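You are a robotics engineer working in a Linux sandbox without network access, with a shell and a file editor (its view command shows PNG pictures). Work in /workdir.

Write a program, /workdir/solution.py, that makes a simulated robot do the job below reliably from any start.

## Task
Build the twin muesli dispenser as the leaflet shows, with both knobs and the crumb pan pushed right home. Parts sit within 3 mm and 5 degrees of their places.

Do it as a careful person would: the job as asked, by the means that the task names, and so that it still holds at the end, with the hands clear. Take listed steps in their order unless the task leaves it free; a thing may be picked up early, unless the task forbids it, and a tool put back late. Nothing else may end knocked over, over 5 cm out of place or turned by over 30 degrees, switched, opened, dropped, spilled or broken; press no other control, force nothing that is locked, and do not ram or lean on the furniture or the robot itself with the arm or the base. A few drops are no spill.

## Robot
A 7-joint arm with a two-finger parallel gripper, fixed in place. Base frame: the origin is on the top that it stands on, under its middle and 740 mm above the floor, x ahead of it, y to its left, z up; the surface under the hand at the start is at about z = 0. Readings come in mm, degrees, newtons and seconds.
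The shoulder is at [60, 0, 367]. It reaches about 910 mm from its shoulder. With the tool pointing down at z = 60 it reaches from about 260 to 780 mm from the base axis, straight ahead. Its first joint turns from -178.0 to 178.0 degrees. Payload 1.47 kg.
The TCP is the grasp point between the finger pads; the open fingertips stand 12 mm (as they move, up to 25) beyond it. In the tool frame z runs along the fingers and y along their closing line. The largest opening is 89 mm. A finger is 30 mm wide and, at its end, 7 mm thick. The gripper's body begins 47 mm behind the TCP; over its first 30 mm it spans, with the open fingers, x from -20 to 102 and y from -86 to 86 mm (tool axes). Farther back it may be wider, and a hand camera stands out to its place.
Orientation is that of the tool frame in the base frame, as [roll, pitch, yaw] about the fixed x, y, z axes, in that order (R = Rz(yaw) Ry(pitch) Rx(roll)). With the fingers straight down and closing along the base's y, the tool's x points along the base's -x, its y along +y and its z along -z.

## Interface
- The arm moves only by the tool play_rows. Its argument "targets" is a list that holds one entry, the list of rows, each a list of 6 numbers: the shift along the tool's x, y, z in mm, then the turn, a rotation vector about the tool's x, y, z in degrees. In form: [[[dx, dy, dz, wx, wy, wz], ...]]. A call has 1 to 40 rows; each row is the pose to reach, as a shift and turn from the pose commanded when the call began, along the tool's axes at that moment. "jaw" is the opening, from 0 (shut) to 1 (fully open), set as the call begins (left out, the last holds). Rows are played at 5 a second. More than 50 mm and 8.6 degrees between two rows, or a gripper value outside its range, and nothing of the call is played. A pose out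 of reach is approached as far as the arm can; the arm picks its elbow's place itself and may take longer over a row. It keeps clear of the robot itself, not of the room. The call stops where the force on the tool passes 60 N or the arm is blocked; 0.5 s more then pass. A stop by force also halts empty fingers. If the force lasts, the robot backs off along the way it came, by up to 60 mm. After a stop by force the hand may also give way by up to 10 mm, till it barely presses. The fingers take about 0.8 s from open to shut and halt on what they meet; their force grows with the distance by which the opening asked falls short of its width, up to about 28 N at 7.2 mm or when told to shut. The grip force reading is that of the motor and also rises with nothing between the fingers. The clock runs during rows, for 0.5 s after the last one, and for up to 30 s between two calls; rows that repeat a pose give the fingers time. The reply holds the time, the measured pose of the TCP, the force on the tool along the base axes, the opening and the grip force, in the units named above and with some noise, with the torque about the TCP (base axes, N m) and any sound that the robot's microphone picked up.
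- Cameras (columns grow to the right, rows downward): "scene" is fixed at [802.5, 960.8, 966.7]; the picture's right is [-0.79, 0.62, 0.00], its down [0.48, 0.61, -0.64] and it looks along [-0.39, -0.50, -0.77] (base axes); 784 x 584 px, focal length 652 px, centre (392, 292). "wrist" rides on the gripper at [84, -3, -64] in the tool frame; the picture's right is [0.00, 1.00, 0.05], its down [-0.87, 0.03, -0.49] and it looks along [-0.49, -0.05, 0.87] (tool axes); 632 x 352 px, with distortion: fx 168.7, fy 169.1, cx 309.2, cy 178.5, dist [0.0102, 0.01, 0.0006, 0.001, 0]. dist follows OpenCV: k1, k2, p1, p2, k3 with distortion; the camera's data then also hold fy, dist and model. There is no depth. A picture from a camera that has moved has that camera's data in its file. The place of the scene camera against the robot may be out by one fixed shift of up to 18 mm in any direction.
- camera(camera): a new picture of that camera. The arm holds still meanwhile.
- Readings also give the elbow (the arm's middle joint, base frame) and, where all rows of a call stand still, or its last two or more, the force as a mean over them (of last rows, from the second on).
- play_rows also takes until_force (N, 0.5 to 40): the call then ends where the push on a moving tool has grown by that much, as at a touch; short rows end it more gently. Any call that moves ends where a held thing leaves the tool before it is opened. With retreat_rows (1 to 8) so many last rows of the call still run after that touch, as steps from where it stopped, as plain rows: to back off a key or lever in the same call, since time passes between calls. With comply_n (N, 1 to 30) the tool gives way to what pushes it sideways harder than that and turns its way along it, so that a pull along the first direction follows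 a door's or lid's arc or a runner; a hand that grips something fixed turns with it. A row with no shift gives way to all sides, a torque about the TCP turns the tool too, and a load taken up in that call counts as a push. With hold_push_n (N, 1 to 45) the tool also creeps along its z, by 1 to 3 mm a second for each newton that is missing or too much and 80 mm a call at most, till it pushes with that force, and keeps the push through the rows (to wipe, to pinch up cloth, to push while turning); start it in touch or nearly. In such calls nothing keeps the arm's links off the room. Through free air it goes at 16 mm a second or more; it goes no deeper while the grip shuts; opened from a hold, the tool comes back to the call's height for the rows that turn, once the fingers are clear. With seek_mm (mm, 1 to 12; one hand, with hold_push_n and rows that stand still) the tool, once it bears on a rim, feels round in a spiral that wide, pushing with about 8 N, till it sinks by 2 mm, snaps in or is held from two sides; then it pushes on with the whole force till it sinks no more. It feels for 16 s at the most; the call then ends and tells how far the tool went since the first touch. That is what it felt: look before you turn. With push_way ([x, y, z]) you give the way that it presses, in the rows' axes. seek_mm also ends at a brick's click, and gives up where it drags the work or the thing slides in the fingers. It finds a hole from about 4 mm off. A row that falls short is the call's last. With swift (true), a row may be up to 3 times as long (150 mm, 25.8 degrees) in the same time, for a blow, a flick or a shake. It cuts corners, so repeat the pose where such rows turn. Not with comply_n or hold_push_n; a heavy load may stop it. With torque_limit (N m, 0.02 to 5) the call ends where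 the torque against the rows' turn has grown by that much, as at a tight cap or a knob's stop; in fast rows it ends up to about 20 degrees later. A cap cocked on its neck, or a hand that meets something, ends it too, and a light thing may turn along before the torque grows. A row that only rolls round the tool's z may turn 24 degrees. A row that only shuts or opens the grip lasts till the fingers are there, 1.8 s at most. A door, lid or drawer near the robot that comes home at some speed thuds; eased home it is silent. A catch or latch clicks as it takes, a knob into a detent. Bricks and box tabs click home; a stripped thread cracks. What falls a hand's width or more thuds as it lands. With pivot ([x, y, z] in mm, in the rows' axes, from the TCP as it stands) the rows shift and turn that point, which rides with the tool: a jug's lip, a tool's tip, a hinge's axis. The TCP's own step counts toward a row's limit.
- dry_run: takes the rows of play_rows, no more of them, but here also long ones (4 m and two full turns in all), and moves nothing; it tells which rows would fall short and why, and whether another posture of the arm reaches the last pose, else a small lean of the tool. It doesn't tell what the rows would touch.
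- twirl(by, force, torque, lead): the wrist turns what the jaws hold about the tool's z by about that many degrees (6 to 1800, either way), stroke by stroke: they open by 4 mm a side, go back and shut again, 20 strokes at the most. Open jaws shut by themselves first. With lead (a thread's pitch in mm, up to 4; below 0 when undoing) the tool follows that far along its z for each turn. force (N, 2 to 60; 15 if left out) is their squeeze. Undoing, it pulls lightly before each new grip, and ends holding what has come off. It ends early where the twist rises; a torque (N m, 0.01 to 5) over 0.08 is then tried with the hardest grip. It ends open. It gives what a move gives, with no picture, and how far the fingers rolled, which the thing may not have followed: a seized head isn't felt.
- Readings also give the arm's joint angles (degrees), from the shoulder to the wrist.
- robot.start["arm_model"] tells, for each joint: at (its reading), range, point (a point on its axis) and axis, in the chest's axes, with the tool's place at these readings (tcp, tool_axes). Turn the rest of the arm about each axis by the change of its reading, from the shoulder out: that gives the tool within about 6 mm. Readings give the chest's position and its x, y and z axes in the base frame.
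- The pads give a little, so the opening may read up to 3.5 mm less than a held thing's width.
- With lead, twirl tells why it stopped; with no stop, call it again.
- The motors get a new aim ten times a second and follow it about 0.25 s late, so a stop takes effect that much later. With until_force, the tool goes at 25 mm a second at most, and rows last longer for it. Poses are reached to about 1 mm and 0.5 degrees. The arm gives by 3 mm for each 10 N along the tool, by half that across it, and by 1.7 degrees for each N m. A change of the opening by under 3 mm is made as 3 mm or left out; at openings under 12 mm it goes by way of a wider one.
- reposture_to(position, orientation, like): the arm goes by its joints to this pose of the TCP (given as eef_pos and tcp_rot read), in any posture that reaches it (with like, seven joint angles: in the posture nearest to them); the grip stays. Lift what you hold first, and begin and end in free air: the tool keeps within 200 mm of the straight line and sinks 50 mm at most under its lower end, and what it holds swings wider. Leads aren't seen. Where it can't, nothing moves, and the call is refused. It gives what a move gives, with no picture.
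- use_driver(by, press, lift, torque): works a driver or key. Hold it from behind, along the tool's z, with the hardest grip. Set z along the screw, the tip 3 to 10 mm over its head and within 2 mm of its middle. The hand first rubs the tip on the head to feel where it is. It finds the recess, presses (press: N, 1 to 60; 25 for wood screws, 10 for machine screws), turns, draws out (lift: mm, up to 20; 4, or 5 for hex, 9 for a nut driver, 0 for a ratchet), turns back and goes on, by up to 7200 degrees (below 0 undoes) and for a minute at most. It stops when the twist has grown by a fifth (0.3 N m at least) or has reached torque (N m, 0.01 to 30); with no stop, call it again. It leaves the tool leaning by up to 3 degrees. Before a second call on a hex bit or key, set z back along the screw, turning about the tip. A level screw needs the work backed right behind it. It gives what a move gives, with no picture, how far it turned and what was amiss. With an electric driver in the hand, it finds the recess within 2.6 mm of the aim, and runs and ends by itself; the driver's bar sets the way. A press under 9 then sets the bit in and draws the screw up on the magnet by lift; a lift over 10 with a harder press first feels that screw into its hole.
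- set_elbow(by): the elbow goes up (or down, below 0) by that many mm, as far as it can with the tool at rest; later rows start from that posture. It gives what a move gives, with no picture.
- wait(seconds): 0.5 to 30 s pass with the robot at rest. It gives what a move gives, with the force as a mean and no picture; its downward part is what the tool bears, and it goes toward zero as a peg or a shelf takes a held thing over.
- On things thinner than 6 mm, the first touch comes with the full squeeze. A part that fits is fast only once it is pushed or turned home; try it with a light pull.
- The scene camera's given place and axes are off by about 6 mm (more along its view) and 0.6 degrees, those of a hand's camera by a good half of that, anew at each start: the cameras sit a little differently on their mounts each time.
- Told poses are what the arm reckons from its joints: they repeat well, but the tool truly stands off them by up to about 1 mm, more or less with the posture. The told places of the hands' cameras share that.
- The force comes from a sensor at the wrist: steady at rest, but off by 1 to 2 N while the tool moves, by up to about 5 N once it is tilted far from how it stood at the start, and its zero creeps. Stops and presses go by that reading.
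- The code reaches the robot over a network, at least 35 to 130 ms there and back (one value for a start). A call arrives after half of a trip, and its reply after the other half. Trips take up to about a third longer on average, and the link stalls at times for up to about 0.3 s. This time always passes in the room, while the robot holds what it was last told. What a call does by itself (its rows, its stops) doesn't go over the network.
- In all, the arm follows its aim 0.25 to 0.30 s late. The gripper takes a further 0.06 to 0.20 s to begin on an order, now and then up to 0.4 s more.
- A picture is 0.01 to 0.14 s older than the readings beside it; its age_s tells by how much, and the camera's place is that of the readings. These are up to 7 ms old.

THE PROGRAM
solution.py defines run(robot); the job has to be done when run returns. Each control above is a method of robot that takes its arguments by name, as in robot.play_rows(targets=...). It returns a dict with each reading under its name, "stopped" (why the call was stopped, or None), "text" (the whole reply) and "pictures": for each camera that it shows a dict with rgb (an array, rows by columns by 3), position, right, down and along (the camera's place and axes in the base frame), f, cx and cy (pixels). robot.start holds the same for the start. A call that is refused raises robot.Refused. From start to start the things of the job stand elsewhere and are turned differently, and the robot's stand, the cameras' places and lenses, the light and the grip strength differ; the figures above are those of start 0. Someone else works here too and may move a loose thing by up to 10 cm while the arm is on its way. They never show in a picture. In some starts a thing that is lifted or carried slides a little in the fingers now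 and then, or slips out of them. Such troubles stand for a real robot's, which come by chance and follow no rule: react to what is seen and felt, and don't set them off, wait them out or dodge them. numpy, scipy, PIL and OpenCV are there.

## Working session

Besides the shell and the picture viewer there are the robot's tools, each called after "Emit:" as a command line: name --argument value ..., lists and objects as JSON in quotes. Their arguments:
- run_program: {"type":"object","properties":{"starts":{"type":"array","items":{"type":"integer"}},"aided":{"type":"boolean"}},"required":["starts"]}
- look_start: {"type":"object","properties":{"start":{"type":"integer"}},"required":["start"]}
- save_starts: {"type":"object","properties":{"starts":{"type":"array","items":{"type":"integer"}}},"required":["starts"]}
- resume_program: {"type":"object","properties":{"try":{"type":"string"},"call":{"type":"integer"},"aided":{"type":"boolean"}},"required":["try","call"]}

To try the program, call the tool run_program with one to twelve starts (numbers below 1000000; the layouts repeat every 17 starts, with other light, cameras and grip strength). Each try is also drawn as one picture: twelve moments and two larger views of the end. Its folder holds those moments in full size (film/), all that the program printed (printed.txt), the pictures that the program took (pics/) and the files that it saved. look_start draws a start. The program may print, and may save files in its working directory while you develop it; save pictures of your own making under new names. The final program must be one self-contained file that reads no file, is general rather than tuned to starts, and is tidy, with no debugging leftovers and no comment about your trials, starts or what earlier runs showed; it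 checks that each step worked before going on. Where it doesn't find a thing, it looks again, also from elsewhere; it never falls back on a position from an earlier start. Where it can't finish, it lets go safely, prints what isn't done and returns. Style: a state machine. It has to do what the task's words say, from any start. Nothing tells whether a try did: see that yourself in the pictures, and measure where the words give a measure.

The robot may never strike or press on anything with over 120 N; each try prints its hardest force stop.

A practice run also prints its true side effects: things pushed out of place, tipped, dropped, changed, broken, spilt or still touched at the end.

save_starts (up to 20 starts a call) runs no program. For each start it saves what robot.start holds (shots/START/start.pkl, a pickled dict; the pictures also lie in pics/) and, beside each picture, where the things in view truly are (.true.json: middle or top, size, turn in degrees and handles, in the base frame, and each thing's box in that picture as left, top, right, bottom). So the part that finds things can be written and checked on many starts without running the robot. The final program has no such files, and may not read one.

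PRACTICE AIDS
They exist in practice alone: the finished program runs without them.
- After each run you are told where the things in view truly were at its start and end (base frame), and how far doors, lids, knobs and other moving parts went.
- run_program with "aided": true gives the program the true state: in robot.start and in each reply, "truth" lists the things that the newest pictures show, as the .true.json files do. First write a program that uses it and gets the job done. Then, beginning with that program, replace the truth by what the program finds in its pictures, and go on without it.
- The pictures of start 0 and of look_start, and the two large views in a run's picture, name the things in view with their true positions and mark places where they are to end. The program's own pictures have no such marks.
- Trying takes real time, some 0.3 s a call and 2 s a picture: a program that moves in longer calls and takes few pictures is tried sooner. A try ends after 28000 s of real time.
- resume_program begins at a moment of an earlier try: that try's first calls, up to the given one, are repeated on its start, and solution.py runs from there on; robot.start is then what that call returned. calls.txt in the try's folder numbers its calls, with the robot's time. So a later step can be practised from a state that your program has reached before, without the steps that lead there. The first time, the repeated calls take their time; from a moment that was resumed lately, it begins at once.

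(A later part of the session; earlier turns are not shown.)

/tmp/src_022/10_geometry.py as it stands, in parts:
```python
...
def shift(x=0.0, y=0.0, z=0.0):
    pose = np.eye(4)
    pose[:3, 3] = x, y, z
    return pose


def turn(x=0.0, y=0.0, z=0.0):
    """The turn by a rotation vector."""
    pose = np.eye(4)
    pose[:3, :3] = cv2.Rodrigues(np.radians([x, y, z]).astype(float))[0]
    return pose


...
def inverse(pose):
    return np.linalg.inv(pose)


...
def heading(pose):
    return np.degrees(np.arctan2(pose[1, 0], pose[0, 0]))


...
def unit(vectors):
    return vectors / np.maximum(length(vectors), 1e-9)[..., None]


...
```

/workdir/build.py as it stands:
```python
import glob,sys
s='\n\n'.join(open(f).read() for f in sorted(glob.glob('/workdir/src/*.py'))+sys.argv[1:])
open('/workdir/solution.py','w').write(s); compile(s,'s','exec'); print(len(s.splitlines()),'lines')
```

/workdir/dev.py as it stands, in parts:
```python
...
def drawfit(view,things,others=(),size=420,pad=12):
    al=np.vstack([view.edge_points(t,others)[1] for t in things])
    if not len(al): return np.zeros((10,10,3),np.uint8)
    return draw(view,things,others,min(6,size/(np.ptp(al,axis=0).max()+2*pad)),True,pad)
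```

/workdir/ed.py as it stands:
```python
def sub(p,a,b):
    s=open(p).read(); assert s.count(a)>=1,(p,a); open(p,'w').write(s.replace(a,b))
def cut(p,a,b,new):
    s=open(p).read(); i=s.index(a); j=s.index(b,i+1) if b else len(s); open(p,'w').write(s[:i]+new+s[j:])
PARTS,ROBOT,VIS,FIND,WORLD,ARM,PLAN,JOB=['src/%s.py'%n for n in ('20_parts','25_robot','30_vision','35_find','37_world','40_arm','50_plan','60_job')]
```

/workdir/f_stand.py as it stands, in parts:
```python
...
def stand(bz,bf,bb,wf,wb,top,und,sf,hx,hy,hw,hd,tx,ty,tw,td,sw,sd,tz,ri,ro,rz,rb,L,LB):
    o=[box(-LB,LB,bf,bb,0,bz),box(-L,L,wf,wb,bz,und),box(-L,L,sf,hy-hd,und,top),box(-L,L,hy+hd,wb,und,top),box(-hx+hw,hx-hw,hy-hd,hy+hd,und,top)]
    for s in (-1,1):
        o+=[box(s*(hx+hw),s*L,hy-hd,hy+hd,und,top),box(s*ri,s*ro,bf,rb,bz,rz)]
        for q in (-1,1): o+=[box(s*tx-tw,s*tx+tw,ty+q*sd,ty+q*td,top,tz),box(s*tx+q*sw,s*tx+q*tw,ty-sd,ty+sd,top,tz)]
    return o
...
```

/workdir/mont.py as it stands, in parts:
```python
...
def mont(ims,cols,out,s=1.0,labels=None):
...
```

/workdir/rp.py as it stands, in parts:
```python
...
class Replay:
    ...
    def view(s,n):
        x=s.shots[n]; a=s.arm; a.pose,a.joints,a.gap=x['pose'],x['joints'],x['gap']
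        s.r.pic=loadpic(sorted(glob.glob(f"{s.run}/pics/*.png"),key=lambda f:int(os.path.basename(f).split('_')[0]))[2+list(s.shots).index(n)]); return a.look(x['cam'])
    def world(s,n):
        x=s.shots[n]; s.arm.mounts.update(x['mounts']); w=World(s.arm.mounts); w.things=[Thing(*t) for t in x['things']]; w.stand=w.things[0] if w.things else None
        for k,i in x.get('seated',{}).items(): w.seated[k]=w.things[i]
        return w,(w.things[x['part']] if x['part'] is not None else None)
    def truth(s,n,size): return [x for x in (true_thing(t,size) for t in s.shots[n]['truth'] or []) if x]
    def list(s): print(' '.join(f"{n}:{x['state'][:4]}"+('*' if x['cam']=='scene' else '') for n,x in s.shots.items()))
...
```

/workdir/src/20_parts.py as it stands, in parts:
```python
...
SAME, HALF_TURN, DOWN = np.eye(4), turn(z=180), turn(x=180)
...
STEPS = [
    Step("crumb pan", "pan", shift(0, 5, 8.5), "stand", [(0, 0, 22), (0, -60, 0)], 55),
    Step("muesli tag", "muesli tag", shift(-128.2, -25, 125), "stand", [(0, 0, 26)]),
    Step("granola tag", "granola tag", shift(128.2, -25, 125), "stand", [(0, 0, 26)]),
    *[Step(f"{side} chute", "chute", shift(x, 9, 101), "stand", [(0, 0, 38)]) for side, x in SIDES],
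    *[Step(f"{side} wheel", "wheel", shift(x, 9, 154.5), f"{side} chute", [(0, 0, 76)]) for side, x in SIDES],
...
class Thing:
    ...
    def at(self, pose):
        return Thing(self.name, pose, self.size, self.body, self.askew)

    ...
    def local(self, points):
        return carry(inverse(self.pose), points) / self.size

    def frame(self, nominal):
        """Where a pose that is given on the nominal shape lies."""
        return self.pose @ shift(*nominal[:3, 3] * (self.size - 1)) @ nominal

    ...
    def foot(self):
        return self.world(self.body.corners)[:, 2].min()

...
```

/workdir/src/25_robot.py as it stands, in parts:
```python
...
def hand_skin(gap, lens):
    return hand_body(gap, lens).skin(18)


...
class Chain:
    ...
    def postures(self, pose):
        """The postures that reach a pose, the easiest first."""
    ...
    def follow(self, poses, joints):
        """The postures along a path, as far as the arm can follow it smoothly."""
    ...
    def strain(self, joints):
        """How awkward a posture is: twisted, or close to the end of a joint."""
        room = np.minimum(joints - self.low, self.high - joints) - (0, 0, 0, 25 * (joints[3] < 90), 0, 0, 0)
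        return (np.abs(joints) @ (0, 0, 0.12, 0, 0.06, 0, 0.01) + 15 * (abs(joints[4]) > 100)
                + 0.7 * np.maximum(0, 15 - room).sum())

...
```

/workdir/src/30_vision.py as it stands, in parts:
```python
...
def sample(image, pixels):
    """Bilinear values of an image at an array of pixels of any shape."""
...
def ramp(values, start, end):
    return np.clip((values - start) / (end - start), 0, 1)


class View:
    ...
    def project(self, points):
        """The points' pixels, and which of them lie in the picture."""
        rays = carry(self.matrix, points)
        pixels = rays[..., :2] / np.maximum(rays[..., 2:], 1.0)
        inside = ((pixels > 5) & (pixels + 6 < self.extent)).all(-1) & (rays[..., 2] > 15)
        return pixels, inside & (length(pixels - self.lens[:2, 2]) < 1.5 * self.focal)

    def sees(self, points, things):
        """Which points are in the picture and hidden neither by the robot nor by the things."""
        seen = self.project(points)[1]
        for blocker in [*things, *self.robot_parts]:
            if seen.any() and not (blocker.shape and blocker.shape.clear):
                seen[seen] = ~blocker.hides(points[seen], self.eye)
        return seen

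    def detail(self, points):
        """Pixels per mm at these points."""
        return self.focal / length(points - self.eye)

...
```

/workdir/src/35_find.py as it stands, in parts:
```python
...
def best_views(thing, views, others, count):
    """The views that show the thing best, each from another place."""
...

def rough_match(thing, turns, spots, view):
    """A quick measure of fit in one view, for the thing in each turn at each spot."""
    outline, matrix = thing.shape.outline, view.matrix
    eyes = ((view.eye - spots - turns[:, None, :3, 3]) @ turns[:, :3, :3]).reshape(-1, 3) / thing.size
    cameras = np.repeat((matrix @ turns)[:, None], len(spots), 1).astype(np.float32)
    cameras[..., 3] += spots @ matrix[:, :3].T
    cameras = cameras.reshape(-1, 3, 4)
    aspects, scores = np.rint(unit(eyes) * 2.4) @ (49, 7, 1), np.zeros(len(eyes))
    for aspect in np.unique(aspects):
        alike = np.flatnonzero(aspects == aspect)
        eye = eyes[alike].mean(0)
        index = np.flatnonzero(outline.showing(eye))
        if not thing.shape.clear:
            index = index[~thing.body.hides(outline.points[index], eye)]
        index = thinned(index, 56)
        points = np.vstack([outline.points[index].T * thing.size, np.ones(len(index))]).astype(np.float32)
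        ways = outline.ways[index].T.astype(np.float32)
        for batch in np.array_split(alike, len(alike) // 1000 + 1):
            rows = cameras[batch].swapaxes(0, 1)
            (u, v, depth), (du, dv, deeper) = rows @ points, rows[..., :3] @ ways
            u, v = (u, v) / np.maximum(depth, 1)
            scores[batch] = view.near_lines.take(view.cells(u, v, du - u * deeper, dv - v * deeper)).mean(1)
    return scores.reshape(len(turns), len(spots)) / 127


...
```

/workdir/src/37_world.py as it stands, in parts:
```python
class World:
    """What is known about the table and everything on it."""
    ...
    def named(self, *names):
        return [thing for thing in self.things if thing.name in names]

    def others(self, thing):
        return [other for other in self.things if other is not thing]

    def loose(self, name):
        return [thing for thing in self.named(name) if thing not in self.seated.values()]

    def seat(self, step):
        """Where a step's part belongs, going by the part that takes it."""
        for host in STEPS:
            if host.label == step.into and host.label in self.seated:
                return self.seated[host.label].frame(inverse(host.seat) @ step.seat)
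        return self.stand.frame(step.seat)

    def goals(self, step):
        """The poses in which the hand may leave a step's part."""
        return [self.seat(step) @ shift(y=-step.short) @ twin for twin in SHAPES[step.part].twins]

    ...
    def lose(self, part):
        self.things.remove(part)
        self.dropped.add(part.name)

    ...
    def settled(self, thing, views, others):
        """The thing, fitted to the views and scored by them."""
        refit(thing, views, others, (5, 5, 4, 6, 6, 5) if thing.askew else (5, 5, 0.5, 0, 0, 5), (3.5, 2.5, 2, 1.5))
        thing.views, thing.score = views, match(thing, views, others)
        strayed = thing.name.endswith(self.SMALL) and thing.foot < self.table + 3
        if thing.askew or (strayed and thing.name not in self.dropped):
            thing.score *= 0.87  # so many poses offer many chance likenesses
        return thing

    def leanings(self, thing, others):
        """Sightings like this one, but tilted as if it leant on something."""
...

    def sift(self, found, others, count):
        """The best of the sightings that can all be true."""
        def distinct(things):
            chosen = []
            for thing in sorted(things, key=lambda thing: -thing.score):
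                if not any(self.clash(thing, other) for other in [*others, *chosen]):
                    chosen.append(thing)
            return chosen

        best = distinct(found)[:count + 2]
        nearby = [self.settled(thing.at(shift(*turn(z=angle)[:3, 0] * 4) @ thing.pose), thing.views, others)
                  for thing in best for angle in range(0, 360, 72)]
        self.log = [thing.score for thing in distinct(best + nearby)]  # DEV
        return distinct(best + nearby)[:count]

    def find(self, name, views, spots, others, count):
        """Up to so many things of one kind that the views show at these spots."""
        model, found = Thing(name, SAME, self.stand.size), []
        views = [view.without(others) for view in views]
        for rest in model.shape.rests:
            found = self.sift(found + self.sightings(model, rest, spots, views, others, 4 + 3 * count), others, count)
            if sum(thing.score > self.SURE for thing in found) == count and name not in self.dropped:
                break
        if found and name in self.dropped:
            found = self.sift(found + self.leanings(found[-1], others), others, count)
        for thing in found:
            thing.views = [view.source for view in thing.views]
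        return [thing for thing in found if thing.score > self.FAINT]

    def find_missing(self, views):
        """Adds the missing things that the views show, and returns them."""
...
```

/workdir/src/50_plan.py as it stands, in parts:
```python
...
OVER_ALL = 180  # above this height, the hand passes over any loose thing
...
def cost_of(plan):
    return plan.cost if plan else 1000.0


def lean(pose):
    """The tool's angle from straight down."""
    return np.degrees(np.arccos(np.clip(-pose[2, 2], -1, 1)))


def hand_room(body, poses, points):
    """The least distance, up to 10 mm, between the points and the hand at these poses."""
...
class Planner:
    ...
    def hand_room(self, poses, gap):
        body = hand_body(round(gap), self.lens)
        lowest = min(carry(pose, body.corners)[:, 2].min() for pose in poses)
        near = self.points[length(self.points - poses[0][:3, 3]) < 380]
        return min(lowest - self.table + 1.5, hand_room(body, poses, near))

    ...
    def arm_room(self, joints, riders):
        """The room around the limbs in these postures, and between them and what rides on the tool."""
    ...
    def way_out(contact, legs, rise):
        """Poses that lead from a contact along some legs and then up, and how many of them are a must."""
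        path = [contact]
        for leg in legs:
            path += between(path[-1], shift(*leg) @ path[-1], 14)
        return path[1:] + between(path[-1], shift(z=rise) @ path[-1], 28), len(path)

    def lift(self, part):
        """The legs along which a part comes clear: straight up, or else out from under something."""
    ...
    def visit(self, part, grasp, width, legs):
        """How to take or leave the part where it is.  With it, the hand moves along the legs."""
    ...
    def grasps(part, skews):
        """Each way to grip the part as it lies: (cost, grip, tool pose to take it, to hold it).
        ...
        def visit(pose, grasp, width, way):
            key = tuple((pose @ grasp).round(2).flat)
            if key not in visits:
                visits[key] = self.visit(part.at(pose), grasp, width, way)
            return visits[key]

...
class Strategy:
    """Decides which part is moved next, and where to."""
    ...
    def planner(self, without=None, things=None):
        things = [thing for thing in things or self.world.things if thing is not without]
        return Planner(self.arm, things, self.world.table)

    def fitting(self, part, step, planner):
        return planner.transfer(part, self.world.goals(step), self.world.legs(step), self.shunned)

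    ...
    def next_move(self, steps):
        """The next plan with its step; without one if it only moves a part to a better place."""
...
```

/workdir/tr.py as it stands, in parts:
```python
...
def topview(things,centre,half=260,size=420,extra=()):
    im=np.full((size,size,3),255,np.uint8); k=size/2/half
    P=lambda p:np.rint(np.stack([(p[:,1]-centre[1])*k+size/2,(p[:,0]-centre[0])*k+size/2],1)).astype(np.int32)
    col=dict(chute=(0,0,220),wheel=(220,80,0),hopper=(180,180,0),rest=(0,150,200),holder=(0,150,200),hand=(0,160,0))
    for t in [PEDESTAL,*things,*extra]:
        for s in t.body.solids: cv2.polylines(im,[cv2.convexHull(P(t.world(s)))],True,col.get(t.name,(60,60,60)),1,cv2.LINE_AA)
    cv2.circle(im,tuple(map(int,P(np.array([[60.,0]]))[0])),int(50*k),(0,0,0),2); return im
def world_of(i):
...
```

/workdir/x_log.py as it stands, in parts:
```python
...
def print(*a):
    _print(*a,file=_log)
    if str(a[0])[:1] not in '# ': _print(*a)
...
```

```bash
cd /workdir; cat rp.py t_plan.py x_stop.py; ls runs | tail -20
```

```text
from tr import *
class Replay:
    def __init__(s,run):
        s.run=run=glob.glob(f'runs/*{run}')[0] if not run.startswith('runs') else run
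        s.L=pickle.load(open(f'{run}/log.pkl','rb')); s.r=Fake(); s.r.start=s.L['start']; s.arm=Arm(s.r); s.shots={x['n']:x for x in s.L['shots']}
    def view(s,n):
        x=s.shots[n]; a=s.arm; a.pose,a.joints,a.gap=x['pose'],x['joints'],x['gap']
        s.r.pic=loadpic(sorted(glob.glob(f"{s.run}/pics/*.png"),key=lambda f:int(os.path.basename(f).split('_')[0]))[2+list(s.shots).index(n)]); return a.look(x['cam'])
    def world(s,n):
        x=s.shots[n]; s.arm.mounts.update(x['mounts']); w=World(s.arm.mounts); w.things=[Thing(*t) for t in x['things']]; w.stand=w.things[0] if w.things else None
        for k,i in x.get('seated',{}).items(): w.seated[k]=w.things[i]
        return w,(w.things[x['part']] if x['part'] is not None else None)
    def truth(s,n,size): return [x for x in (true_thing(t,size) for t in s.shots[n]['truth'] or []) if x]
    def list(s): print(' '.join(f"{n}:{x['state'][:4]}"+('*' if x['cam']=='scene' else '') for n,x in s.shots.items()))
    def show(s,ns,out='v/a.png',cols=2,k=1,over=True):
        ims=[]
        for n in ns:
            w,p=s.world(n); v=s.view(n); ims.append(draw(v,w.things if over else [],w.things,k))
        mont(ims,cols,out,labels=ns)
if __name__=='__main__':
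    R=Replay(sys.argv[1])
    if len(sys.argv)>2: R.show([abs(int(a)) for a in sys.argv[2:]],over=int(sys.argv[2])>0)
    else: R.list()
from tr import *
for i in map(int,sys.argv[1:]):
    arm,T,st=world_of(i); w=World(arm.mounts); w.stand,w.things=st,T; w.footprints=[t.world(t.body.corners) for t in T]; q=arm.joints; t0=time.time(); print(i,end=': ')
    S=Strategy(arm,w)
    for n in range(20):
        steps=[s for s in STEPS if s.label not in w.seated]
        if not steps: break
        r,step=S.next_move(steps)
        if r:
            p=r.part
            a=S.planner().route(q,r.pick.empty[1],r.pick.opening,np.zeros((0,3)))
            b=S.planner(p).route(r.pick.loaded[1],r.put.loaded[1],r.grip.width,p.at(inverse(r.hold)).world(thinned(p.shape.skin,300))); q=r.put.empty[1]
            if r.cost>30 or not a or not b or not step: print(('' if step else 'PARK ')+f"{p.name[:4]} {r.cost:.0f}(w{r.grip.width/p.size:.0f} L{lean(r.pick.contact):.0f},{lean(r.put.contact):.0f};{r.pick.cost:.0f},{r.put.cost:.0f} j5 {r.pick.empty[1][4]:.0f})",f"[{len(a) if a else 'X'}{len(b) if b else 'X'}]",end=' ')
        else: step=steps[0]; p=w.loose(step.part)[0]; print(step.part,'NONE',end=' ')
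        if step: p.pose=w.seat(step); w.seated[step.label]=p
        else: p.pose=r.goal
    print('t',round(time.time()-t0),flush=True)
Job.search=lambda s: State.DONE
021_start37
021_start38
021_start39
021_start42
021_start46
021_start47
021_start48
021_start49
021_start50
022_start34
022_start38
022_start39
023_start39
024_start37
024_start38
024_start42
024_start46
024_start47
024_start50
025_start50
```

```bash
cd /workdir; export OMP_NUM_THREADS=1 OPENBLAS_NUM_THREADS=1; cat tr.py; cat dev.py; cp -r src /tmp/src_026; python3 build.py x_log.py; (timeout 560 python3 t_plan.py 0 2 4 6 8 10 12 14 16 > a.txt 2>&1 &  timeout 560 python3 t_plan.py 1 3 5 7 9 11 13 15 > b.txt 2>&1; wait); cat a.txt b.txt
```

```text
from dev import *
NAMES={'crumb pan':'pan','paddle wheel':'wheel','portion knob':'knob','hopper lid':'lid','dispenser stand':'stand','parts rest':'rest','hopper holder':'holder'}
def true_thing(t,size):
    n=NAMES.get(t['name'],t['name'])
    if n not in SHAPES: return None
    R=turn(z=t['yaw'])
    if n=='leaflet': size=t['size'][0]/443
    if n=='hopper' and t['tilt']>45:
        h=t['foot_top_z'][1]-t['foot_top_z'][0]; R=R@(turn(x=-90) if h<98*size else turn(y=90))
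    if n=='holder' and t['tilt']>100: R=R@DOWN
    return Thing(n,shift(*t['centre'])@R@shift(*-SHAPES[n].body.middle*size),size)
def truths(lists):
    T={}
    for l in lists:
        for t in l or []: T[(t['name'],round(t['centre'][0]/30),round(t['centre'][1]/30))]=t
    size=[t for t in T.values() if 'stand' in t['name']][0]['size'][0]/320
    out=[]
    for t in T.values():
        x=true_thing(t,size)
        if x and not any(o.name==x.name and length(o.middle-x.middle)<10 for o in out): out.append(x)
    return out
class Fake:
    def camera(s,camera): return dict(pictures={camera:s.pic})
def load(run):
    D=pickle.load(open(f'runs/{run}/survey.pkl','rb')); r=Fake(); r.start=D['start']; arm=Arm(r); V=[]
    for s in D['shots']:
        arm.pose,arm.joints,arm.gap,r.pic=s['pose'],s['joints'],s['gap'],s['pic']; V.append(arm.look(s['cam']))
    T=[s['truth'] for s in D['shots']]
    return arm,V,truths(T) if any(T) else None
def err(t,T):
    c=[x for x in T if x.name==t.name]
    if not c: return np.full(3,999.),999
    x=min(c,key=lambda x:length(x.middle-t.middle))
    return t.middle-x.middle,min(apart(t.pose@w,x.pose)[1] for w in t.shape.twins)
def loadw(run):
    arm,V,T=load(run); L,m=pickle.load(open(f'runs/{run}/world.pkl','rb')); arm.mounts.update(m)
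    w=World(arm.mounts); w.things=[Thing(*x) for x in L]; w.stand=w.things[0]; return arm,V,T,w
def patch(v,t,size=150,pad=1.25):
    p=v.project(t.middle)[0]; r=max(length(v.project(t.world(t.body.corners))[0]-p).max()*pad,8); k=size/2/r
    return cv2.warpAffine(v.rgb[:,:,::-1],np.array([[k,0,size/2-k*p[0]],[0,k,size/2-k*p[1]]]),(size,size),flags=cv2.INTER_CUBIC)
def topview(things,centre,half=260,size=420,extra=()):
    im=np.full((size,size,3),255,np.uint8); k=size/2/half
    P=lambda p:np.rint(np.stack([(p[:,1]-centre[1])*k+size/2,(p[:,0]-centre[0])*k+size/2],1)).astype(np.int32)
    col=dict(chute=(0,0,220),wheel=(220,80,0),hopper=(180,180,0),rest=(0,150,200),holder=(0,150,200),hand=(0,160,0))
    for t in [PEDESTAL,*things,*extra]:
        for s in t.body.solids: cv2.polylines(im,[cv2.convexHull(P(t.world(s)))],True,col.get(t.name,(60,60,60)),1,cv2.LINE_AA)
    cv2.circle(im,tuple(map(int,P(np.array([[60.,0]]))[0])),int(50*k),(0,0,0),2); return im
def world_of(i):
    g=sorted(glob.glob(f'runs/*_start{i}/survey.pkl'))
    if g: arm,V,T=load(g[0].split('/')[1])
    else:
        r=Fake(); r.start=pickle.load(open(f'runs/021_start{i+34}/log.pkl','rb'))['start']; arm=Arm(r)
        T=[Thing(*x) for x in pickle.load(open(f'runs/021_start{i+34}/world.pkl','rb'))[0]]
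    st=[t for t in T if t.name=='stand'][0]
    for t in T:
        if i%17==8 and t.name=='hopper' and t.pose[2,2]<.5: t.pose=shift(*t.middle)@HALF_TURN@shift(*-t.middle)@t.pose
    if not any(t.name=='leaflet' for t in T): T.append(Thing('leaflet',st.pose@shift(378,289),1))
    return arm,T,st
import glob,pickle,json,os,sys,time,types
import numpy as np, cv2
from mont import mont
np.set_printoptions(precision=2,suppress=True,linewidth=200)
def source(): return '\n\n'.join(open(f).read() for f in sorted(glob.glob('/workdir/src/*.py')))
for _f in sorted(glob.glob('/workdir/src/*.py')): exec(compile(open(_f).read(),_f,'exec'),globals())
def loadpic(png):
    d={k:(np.array(v) if isinstance(v,list) else v) for k,v in json.load(open(png[:-4]+'.json')).items()}
    d['rgb']=cv2.imread(png)[:,:,::-1].copy(); return d
def draw(view,things,others=(),s=2,crop=None,pad=25,col=(0,255,255)):
    im=cv2.resize(view.rgb[:,:,::-1],None,fx=s,fy=s,interpolation=cv2.INTER_CUBIC); al=[]
    for t in things:
        _,px,n=view.edge_points(t,others); al.append(px)
        for p in ((px+.5)*s-.5).round().astype(int): im[p[1]:p[1]+1+(s>2.5),p[0]:p[0]+1+(s>2.5)]=col
    al=np.vstack(al) if al else []
    if crop and len(al):
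        lo=np.maximum(al.min(0)-pad,0); hi=al.max(0)+pad
        im=im[int(lo[1]*s):int(hi[1]*s),int(lo[0]*s):int(hi[0]*s)]
    return im
def drawfit(view,things,others=(),size=420,pad=12):
    al=np.vstack([view.edge_points(t,others)[1] for t in things])
    if not len(al): return np.zeros((10,10,3),np.uint8)
    return draw(view,things,others,min(6,size/(np.ptp(al,axis=0).max()+2*pad)),True,pad)
2191 lines
0: PARK lid 25(w22 L30,30;1,1 j5 -5) [11] chut 38(w56 L30,30;20,3 j5 -25) [33] whee 42(w56 L15,15;7,16 j5 25) [22] t 49
2: chut 39(w3 L15,15;13,3 j5 -21) [12] t 32
4: PARK lid 25(w22 L30,30;0,2 j5 -1) [11] PARK whee 87(w56 L21,15;34,2 j5 24) [12] PARK knob 34(w32 L15,15;19,3 j5 11) [12] hopp 58(w3 L60,30;7,2 j5 -7) [22] t 74
6: chut 52(w3 L15,15;25,3 j5 163) [22] t 53
8: PARK lid 50(w22 L45,45;5,4 j5 64) [13] PARK whee 49(w56 L15,0;9,0 j5 -0) [12] PARK hopp 55(w49 L15,0;2,1 j5 2) [12] hopp 61(w3 L45,45;6,3 j5 -32) [13] t 82
10: chut 42(w46 L15,15;16,12 j5 5) [33] whee 64(w56 L15,15;4,49 j5 20) [21] knob 37(w32 L15,15;8,15 j5 24) [11] t 64
12: chut 57(w3 L15,15;30,3 j5 -163) [12] t 101
1: PARK lid 53(w22 L45,45;7,4 j5 52) [13] knob 37(w32 L21,21;4,8 j5 10) [11] t 53
3: chut 41(w56 L30,30;21,5 j5 -24) [23] PARK whee 74(w56 L21,15;29,2 j5 -30) [21] t 53
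5: chut 36(w46 L15,15;20,9 j5 37) [23] whee 32(w56 L15,15;3,26 j5 -13) [11] t 44
7: chut 30(w46 L15,15;17,6 j5 -36) [12] whee 30(w56 L15,15;9,17 j5 28) [22] knob 34(w32 L0,0;18,16 j5 0) [11] t 33
9: whee 54(w56 L15,15;28,15 j5 -157) [22] knob 33(w32 L0,0;19,15 j5 -0) [11] lid 54(w22 L45,45;7,6 j5 18) [12] t 43
11: chut 52(w3 L15,15;25,3 j5 165) [12] whee 44(w56 L0,0;29,15 j5 -0) [11] knob 32(w32 L0,0;14,17 j5 -0) [11] t 34
13: PARK hopp 21(w39 L0,0;0,1 j5 -0) [11] chut 49(w3 L15,15;23,3 j5 38) [23] whee 44(w56 L15,15;7,17 j5 41) [22] hopp 51(w3 L45,45;5,2 j5 -43) [22] t 62
15: whee 31(w56 L15,15;6,14 j5 17) [22] knob 30(w31 L15,15;5,6 j5 4) [11] t 36
```

```bash
cd /workdir; export OMP_NUM_THREADS=1 OPENBLAS_NUM_THREADS=1; (timeout 560 python3 t_plan.py 14 16 > a.txt 2>&1 &) ; cat > t.py <<'E'
from rp import *
ims=[]
def face(v,t,side):
    x,z=np.meshgrid(np.linspace(-30,30,120),np.linspace(52.5,-7.5,120))
    P=t.world(np.stack([x*-side,np.full_like(x,2*side),z],-1).reshape(-1,3))
    return sample(v.rgb,v.project(P)[0]).reshape(120,120,3)[:,:,::-1].copy()
for run in ('024_start37','024_start38','024_start46','024_start47','024_start50'):
    R=Replay(run); ns=[n for n,x in R.shots.items() if x['state']=='approach']
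    w,_=R.world(ns[0])
    V=[R.view(n) for n,x in R.shots.items() if n<ns[0]]
    for name in ('muesli tag','granola tag'):
        t=w.named(name)[0]
        for v in best_views(t,V,w.things,4):
            ims.append(face(v,t,np.sign(t.local(v.eye)[1])))
mont(ims,8,'v/a.png')
E
python3 t.py; sleep 60; cat a.txt
```

```text
(no output)
```

View /workdir/v/a.png

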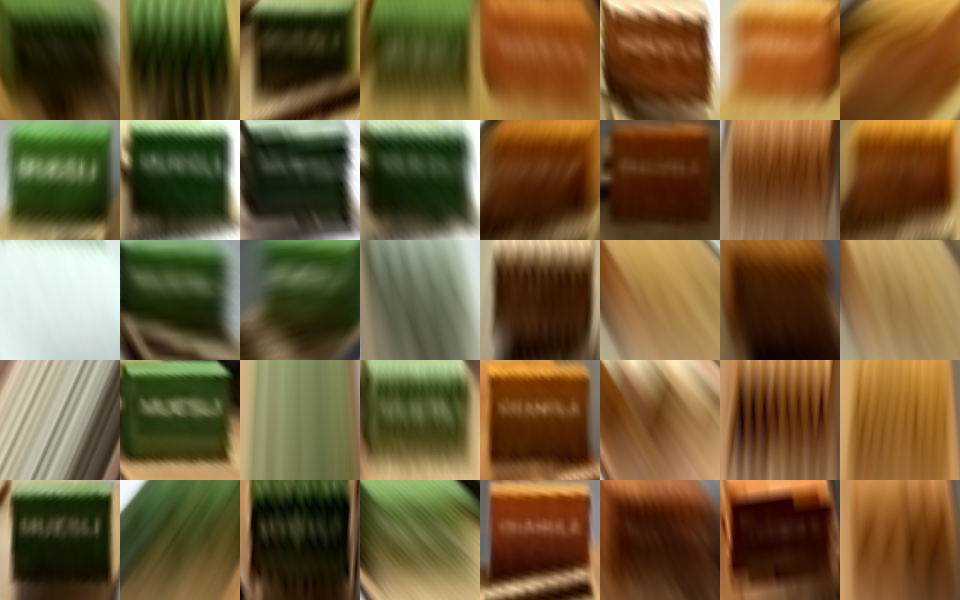

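```bash
cd /workdir; export OMP_NUM_THREADS=1 OPENBLAS_NUM_THREADS=1; cat a.txt; python3 - <<'E'
from ed import *
sub(FIND,'''def rough_match(thing''','''def lettering(tag, views, others):
    """How much paler a tag is along its writing than along the same strip of its lower half."""
    contrasts, weights = [0], [0.05]
    for view in views:
        facing = unit(tag.local(view.eye) - tag.body.middle)[1]
        strips = tag.world([(x, 2 * np.sign(facing), z) for z in (29.5, 15.5) for x in range(-16, 17, 2)])
        if view.sees(strips, others).all():
            upper, lower = np.log(sample(view.tone, view.project(strips)[0]).min(1)).reshape(2, -1)
            contrasts.append(np.percentile(upper - lower, 30))
            weights.append((facing * view.detail(tag.middle)) ** 2)
    return np.average(contrasts, weights=weights)


def rough_match(thing''')
sub(WORLD,'''            thing.score *= 0.87  # so many poses offer many chance likenesses
''','''            thing.score *= 0.87  # so many poses offer many chance likenesses
        if thing.name.endswith("tag") and thing.name in self.dropped:
            thing.score *= 0.75 + 0.25 * ramp(lettering(thing, views, others), -0.03, 0.05)
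''')
sub(WORLD,'''    def sift(self''','''    def quarter_turns(self, tag, others):
        """Sightings like this one, but with each other edge of the tag as its foot."""
        middle = shift(*tag.body.middle)
        return [self.settled(tag.at(tag.frame(middle @ turn(y=angle) @ inverse(middle))), tag.views, others)
                for angle in (90, 180, 270)]

    def sift(self''')
sub(WORLD,'''            found = self.sift(found + self.leanings(found[-1], others), others, count)
''','''            found = self.sift(found + self.leanings(found[-1], others), others, count)
            if name.endswith("tag"):
                found = self.sift(found + self.quarter_turns(found[0], others), others, count)
''')
E
cat > t.py <<'E'
from rp import *
R=Replay('024_start37'); R.list()
ns=list(R.shots); w,_=R.world(ns[-1]); w.scene_known=True
print([t.name for t in w.things]); T=R.truth(ns[-1],w.stand.size)
E
python3 t.py
```

```text
2:surv* 5:surv 7:surv 9:surv 11:surv 13:surv 17:surv 22:surv* 25:surv 27:surv 29:surv 31:surv 33:surv 39:surv 44:surv 46:surv 48:surv 51:surv 54:surv 55:surv* 57:surv 59:surv 61:surv 63:surv 64:surv* 66:sear 68:sear 69:sear* 74:sear 77:sear 78:sear* 83:sear 85:sear 86:sear* 89:sear 92:sear 93:sear* 96:appr 97:appr* 99:appr 105:appr 111:carr 112:carr* 115:carr 116:carr* 162:rele 184:push 186:chec 187:chec* 190:appr 191:appr* 193:appr 196:appr 202:carr 203:carr* 205:carr 206:carr* 225:rele 227:chec 228:chec* 231:appr 232:appr* 234:appr 240:appr 249:sear 251:sear 256:sear 258:sear 261:sear 264:sear 265:sear* 267:sear 269:sear 271:sear 273:sear 274:sear* 276:sear 278:sear 279:sear* 283:appr 284:appr* 286:appr 291:appr 296:carr 297:carr* 299:carr 300:carr* 319:rele 321:chec 322:chec*
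['stand', 'chute', 'chute', 'wheel', 'wheel', 'lid', 'lid', 'leaflet', 'pan', 'rest', 'rest', 'holder', 'holder', 'knob', 'hopper', 'hopper', 'knob', 'muesli tag', 'granola tag']
```

```bash
cd /workdir; export OMP_NUM_THREADS=1 OPENBLAS_NUM_THREADS=1; cat a.txt; cat > t.py <<'E'
from rp import *
R=Replay('024_start37')
w,_=R.world(283); w.scene_known=True
V=[R.view(n) for n in R.shots if 249<=n<=279]
t=w.named('granola tag')[0]; w.lose(t); t0=time.time()
f=w.find_missing(V); print(time.time()-t0,[(x.name,x.score,x.askew,lean(x.pose@DOWN),heading(x.pose),x.middle) for x in f])
print([x for x in R.shots[279]['truth'] if 'granola' in x['name']])
t=f[0]; o=w.others(t)
for q in [t]+w.quarter_turns(t,o): print(round(q.score,2),round(lettering(q,q.views,o),3))
mont([drawfit(v,[t],o,240) for v in t.views],3,'v/a.png')
E
python3 t.py; cat a.txt
```

```text
14.43239951133728 [('granola tag', np.float64(0.43407921844156167), True, np.float64(72.61231823359032), np.float64(-156.72171886981968), array([ 487.76, -183.6 ,    4.89]))]
[{'name': 'granola tag', 'centre': [487.0, -184.0, 5.0], 'size': [50.0, 4.0, 45.0], 'yaw': 24.0, 'tilt': 71, 'foot_top_z': [-4.0, 15.0]}]
0.43 0.273
0.24 -0.013
0.38 -0.311
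0.27 -0.012
```

View /workdir/v/a.png

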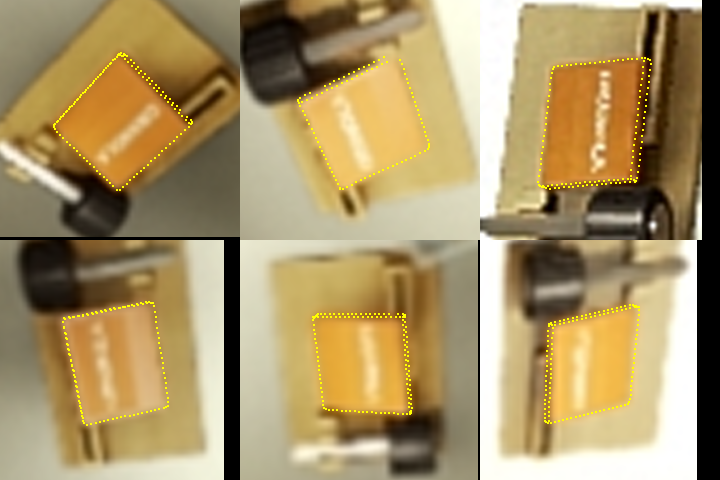

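```bash
cd /workdir; python3 - <<'E'
from ed import *
sub(WORLD,"thing.score *= 0.75 + 0.25 * ramp(lettering(thing, views, others), -0.03, 0.05)","thing.score *= 0.6 + 0.4 * ramp(lettering(thing, views, others), -0.12, 0.08)")
E
python3 build.py x_log.py; for i in $(seq 40); do pgrep -f t_plan.py >/dev/null || break; sleep 5; done; cat a.txt; ps aux | grep t_plan | head -3
```

```text
2214 lines
agent     6856  0.0  0.0   7696  3256 ?        S    14:14   0:00 timeout 560 python3 t_plan.py 14 16
agent     7006  0.0  0.0   4320  2684 ?        S    14:19   0:00 grep t_plan
```

```bash
cd /workdir; export OMP_NUM_THREADS=1 OPENBLAS_NUM_THREADS=1; pkill -f t_plan.py; cat > t.py <<'E'
from tr import *
_p=Strategy.parking
def parking(s,part,step,limit):
    t=time.time(); r=_p(s,part,step,limit); print('  parking',part.name,part.middle.round(),step.label,limit,r and round(r.cost),round(time.time()-t),flush=True); return r
Strategy.parking=parking
arm,T,st=world_of(int(sys.argv[1])); w=World(arm.mounts); w.stand,w.things=st,T; w.footprints=[t.world(t.body.corners) for t in T]
cv2.imwrite('v/a.png',topview(T,(400,0),650,700))
S=Strategy(arm,w)
for n in range(20):
    steps=[s for s in STEPS if s.label not in w.seated]
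    if not steps: break
    t=time.time(); r,step=S.next_move(steps); print(r and (r.part.name,round(r.cost)),step and step.label,round(time.time()-t),flush=True)
    if not r: break
    p=r.part
    if step: p.pose=w.seat(step); w.seated[step.label]=p
    else: p.pose=r.goal
E
(timeout 200 python3 t_plan.py 16 > b.txt 2>&1 &) ; timeout 200 python3 t.py 14; cat b.txt
```

```text
('pan', 9) crumb pan 1
('muesli tag', 10) muesli tag 8
('granola tag', 1) granola tag 0
('chute', 4) right chute 7
('chute', 25) left chute 3
('wheel', 40) right wheel 8
  parking wheel [362. 331.  17.] left wheel 68 None 147
16: PARK lid 27(w22 L30,30;2,2 j5 1) [11] chut 40(w56 L30,30;14,3 j5 -16) [12] whee 81(w56 L15,15;59,18 j5 169) [22] t 33
```

View /workdir/v/a.png

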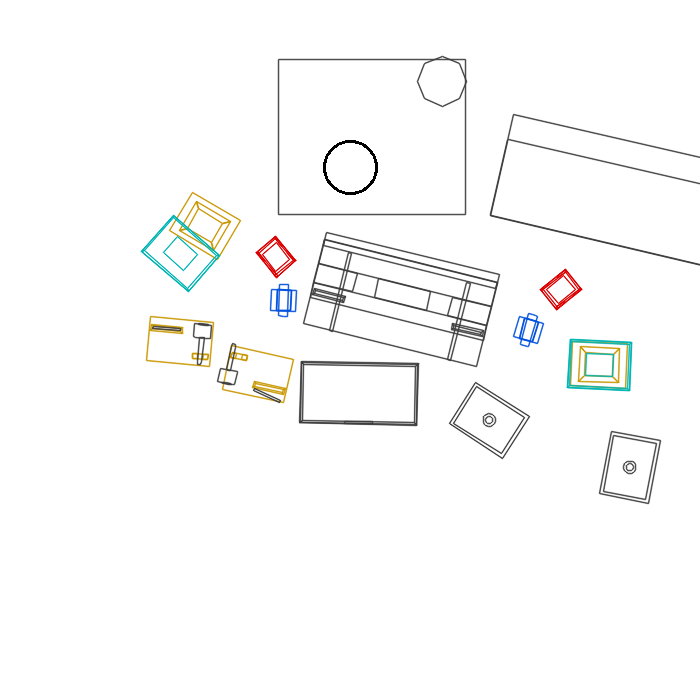

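```bash
cd /workdir; export OMP_NUM_THREADS=1 OPENBLAS_NUM_THREADS=1; diff /tmp/src_022/25_robot.py src/25_robot.py; cat > t2.py <<'E'
from tr import *
arm,T,st=world_of(int(sys.argv[1])); w=World(arm.mounts); w.stand,w.things=st,T; w.footprints=[t.world(t.body.corners) for t in T]
S=Strategy(arm,w)
for step in STEPS[:5]+[STEPS[6]]*int(sys.argv[2]):
    p=min(w.loose(step.part),key=lambda t:t.middle[1]); p.pose=w.seat(step); w.seated[step.label]=p
step=STEPS[5]; p=w.loose('wheel')[0]; P=S.planner(p); print(w.seat(step)[:3,3],p.middle)
g=p.at(w.seat(step)); seen=set()
for cost,grip,take,hold in P.grasps(g,(0,)):
    c=g.pose@hold
    if grip.width<50 or cost>0: continue
    legs=w.legs(step)
    loaded=P.way_out(c,legs,max(45,OVER_ALL+P.table-g.foot-legs[:,2].sum()))
    room=P.hand_room([c]+loaded[0],grip.width)
    if room<1.5: continue
    print('lean',round(lean(c)),c[:3,2],c[:3,0],'room',round(room,1),cost_of(P.visit(g,hold,grip.width,legs)))
    for j in arm.chain.postures(c):
        f=arm.chain.follow(loaded[0],j); print('   ',j.round(),round(arm.chain.strain(j)),len(f),loaded[1],round(P.arm_room(np.array([j]+f),hand_skin(76,arm.lens))))
E
python3 t2.py 14 1 | head -70
```

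```text
49c49
<     [box(-140, 147, -134, 213, 65, 101), loft(circle(34, 100, 8), circle(34, 900, 8)) + (-100, 170, 0)]))
---
>     [box(-140, 147, -134, 213, 65, 101), loft(circle(46, 100, 8), circle(46, 900, 8)) + (-100, 170, 0)]))
[279.2   28.62 156.42] [362.23 330.89  17.45]
lean 15 [-0.06 -0.25 -0.97] [-0.23 -0.94  0.26] room 2.1 33.82122797319819
    [ 23. -26.  -7. 170. -22.  46. 139.] 10 8 7 40
    [  8. -27.  12. 171. -11.  44. 130.] 10 8 7 40
    [ 48. -30. -35. 169. -38.  52. 150.] 14 8 7 40
    [-23. -36.  51. 171.  21.  45. 107.] 15 8 7 -69
    [ 58. -34. -46. 168. -45.  56. 156.] 15 8 7 40
    [-26. -39.  56. 170.  26.  47. 104.] 16 8 7 -68
    [ 65. -38. -53. 168. -50.  60. 159.] 19 8 7 40
    [ 145.   48. -113.  169.   40.   53.   93.] 22 8 7 -68
    [-114.   39.  126.  167.  -50.   61.  160.] 28 8 7 40
    [-16.  10.  45. 144. 153. -42. -24.] 30 6 7 40
    [ 29.   8.  -4. 143. 163. -40. -36.] 31 8 7 40
    [  89.   21.  -75.  143. -168.  -39.  -72.] 44 0 7 40
lean 0 [-0.  0. -1.] [0.24 0.97 0.  ] room 4.1 26.9468649004957
    [ 44. -46. -50. 174. -46.  49. -38.] 19 8 7 40
    [ 44. -46. -50. 174. -47.  49. -37.] 19 8 7 40
    [ -29.  -46.   50.  174.   46.   49. -100.] 19 8 7 -66
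    [ -30.  -46.   50.  174.   47.   49. -100.] 19 8 7 -66
    [-133.   48.  127.  174.  -49.   52.  -35.] 28 8 7 40
    [ 148.   48. -127.  174.   50.   51. -102.] 28 8 7 -68
lean 0 [-0.  0. -1.] [-0.24 -0.97 -0.  ] room 4.1 28.00134416145963
    [-29. -46.  50. 174.  46.  49.  80.] 19 8 7 -66
    [-29. -46.  50. 174.  47.  49.  80.] 19 8 7 -66
    [ 44. -46. -50. 174. -46.  49. 142.] 20 8 7 40
    [ 44. -46. -50. 174. -47.  49. 143.] 20 8 7 40
    [ 148.   48. -127.  174.   50.   51.   78.] 28 8 7 -68
    [-133.   48.  127.  174.  -50.   52.  145.] 29 8 7 40
lean 15 [ 0.06  0.25 -0.97] [0.23 0.94 0.26] room 2.1 48.49449082044792
    [ -42.  -49.   48.  176.   62.   59. -123.] 21 8 7 -68
    [ -42.  -49.   49.  176.   62.   59. -124.] 21 8 7 -68
    [ -20.   -2.    1.  154. -151.  -32.   60.] 25 8 7 40
    [ -34.   -2.   15.  154. -151.  -33.   59.] 26 8 7 34
    [  33.   -2.  -50.  153. -154.  -32.   64.] 31 3 7 40
    [ -83.   -4.   63.  155. -145.  -34.   53.] 32 8 7 18
    [-104.   20.  101.  152.  170.  -30.  109.] 49 8 7 40
lean 15 [ 0.06  0.25 -0.97] [-0.23 -0.94 -0.26] room 2.1 49.08811282622927
    [-42. -49.  48. 176.  62.  59.  57.] 21 8 7 -68
    [-42. -49.  49. 176.  62.  59.  56.] 21 8 7 -68
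    [ -20.   -2.    1.  154. -151.  -32. -120.] 25 8 7 40
    [ -34.   -2.   15.  154. -150.  -33. -121.] 27 8 7 34
    [  33.   -2.  -50.  153. -154.  -32. -116.] 31 3 7 40
    [ -83.   -4.   63.  155. -145.  -34. -127.] 33 8 7 18
    [-104.   20.  101.  152.  170.  -30.  -71.] 48 8 7 40
```

```bash
cd /workdir; export OMP_NUM_THREADS=1 OPENBLAS_NUM_THREADS=1; cat > t2.py <<'E'
from tr import *
arm,T,st=world_of(int(sys.argv[1])); w=World(arm.mounts); w.stand,w.things=st,T; w.footprints=[t.world(t.body.corners) for t in T]
S=Strategy(arm,w)
for step in STEPS[:5]+[STEPS[6]]*int(sys.argv[2]):
    p=min(w.loose(step.part),key=lambda t:t.middle[1]); p.pose=w.seat(step); w.seated[step.label]=p
step=STEPS[5]; p=w.loose('wheel')[0]; P=S.planner(p); print(w.table,p.foot,p.size,P.lift(p),[(t.name,t.size) for t in T if t.name=='leaflet'])
for cost,grip,take,hold in P.grasps(p,(0,)):
    c=p.pose@take
    if grip.width<50 or lean(c)>20: continue
    legs=P.lift(p)
    loaded=P.way_out(c,legs,max(45,OVER_ALL+P.table-p.foot-legs[:,2].sum()))
    room=P.hand_room([c]+loaded[0],grip.width)
    print(cost,'lean',round(lean(c)),c[:3,2],c[:3,0],'room',round(room,1),cost_of(P.visit(p,hold,grip.width,legs)),[round(cost_of(P.visit(p.at(g),hold,grip.width,w.legs(step)))) for g in w.goals(step)])
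print(cost_of(S.fitting(p,step,P)))
E
python3 t2.py 14 1 | head -70
```

```text
-3.337863910621466 -3.4693921052504564 1.0340314803998123 [[ 0.  0. 30.]] [('leaflet', np.float64(0.9535633988133764))]
0 lean 15 [-0.07 -0.25 -0.97] [ 0.27  0.93 -0.26] room -9.3 1000.0 [1000, 49, 1000, 1000, 1000, 1000, 1000, 1000, 1000, 1000, 1000, 1000]
8 lean 15 [-0.07 -0.25 -0.97] [ 0.27  0.93 -0.26] room -9.4 1000.0 [1000, 40, 1000, 1000, 1000, 1000, 1000, 1000, 1000, 1000, 1000, 1000]
0 lean 15 [-0.07 -0.25 -0.97] [-0.27 -0.93  0.26] room -13.8 1000.0 [34, 48, 1000, 1000, 1000, 1000, 1000, 1000, 1000, 1000, 1000, 1000]
8 lean 15 [-0.07 -0.25 -0.97] [-0.27 -0.93  0.26] room -14.1 1000.0 [25, 40, 1000, 1000, 1000, 1000, 1000, 1000, 1000, 1000, 1000, 1000]
0 lean 0 [-0.  0. -1.] [0.28 0.96 0.  ] room -11.3 1000.0 [27, 28, 1000, 1000, 1000, 1000, 1000, 1000, 1000, 1000, 1000, 1000]
8 lean 0 [-0.  0. -1.] [0.28 0.96 0.  ] room -11.3 1000.0 [22, 23, 1000, 1000, 1000, 1000, 1000, 1000, 1000, 1000, 1000, 1000]
0 lean 0 [-0.  0. -1.] [-0.28 -0.96 -0.  ] room -15.1 1000.0 [28, 27, 1000, 1000, 1000, 1000, 1000, 1000, 1000, 1000, 1000, 1000]
8 lean 0 [-0.  0. -1.] [-0.28 -0.96 -0.  ] room -15.1 1000.0 [23, 22, 1000, 1000, 1000, 1000, 1000, 1000, 1000, 1000, 1000, 1000]
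0 lean 15 [ 0.07  0.25 -0.97] [0.27 0.93 0.26] room -17.5 1000.0 [48, 34, 1000, 1000, 1000, 1000, 1000, 1000, 1000, 1000, 1000, 1000]
8 lean 15 [ 0.07  0.25 -0.97] [0.27 0.93 0.26] room -17.0 1000.0 [40, 25, 1000, 1000, 1000, 1000, 1000, 1000, 1000, 1000, 1000, 1000]
0 lean 15 [ 0.07  0.25 -0.97] [-0.27 -0.93 -0.26] room -9.2 1000.0 [49, 1000, 1000, 1000, 1000, 1000, 1000, 1000, 1000, 1000, 1000, 1000]
8 lean 15 [ 0.07  0.25 -0.97] [-0.27 -0.93 -0.26] room -8.5 1000.0 [40, 1000, 1000, 1000, 1000, 1000, 1000, 1000, 1000, 1000, 1000, 1000]
1000.0
```

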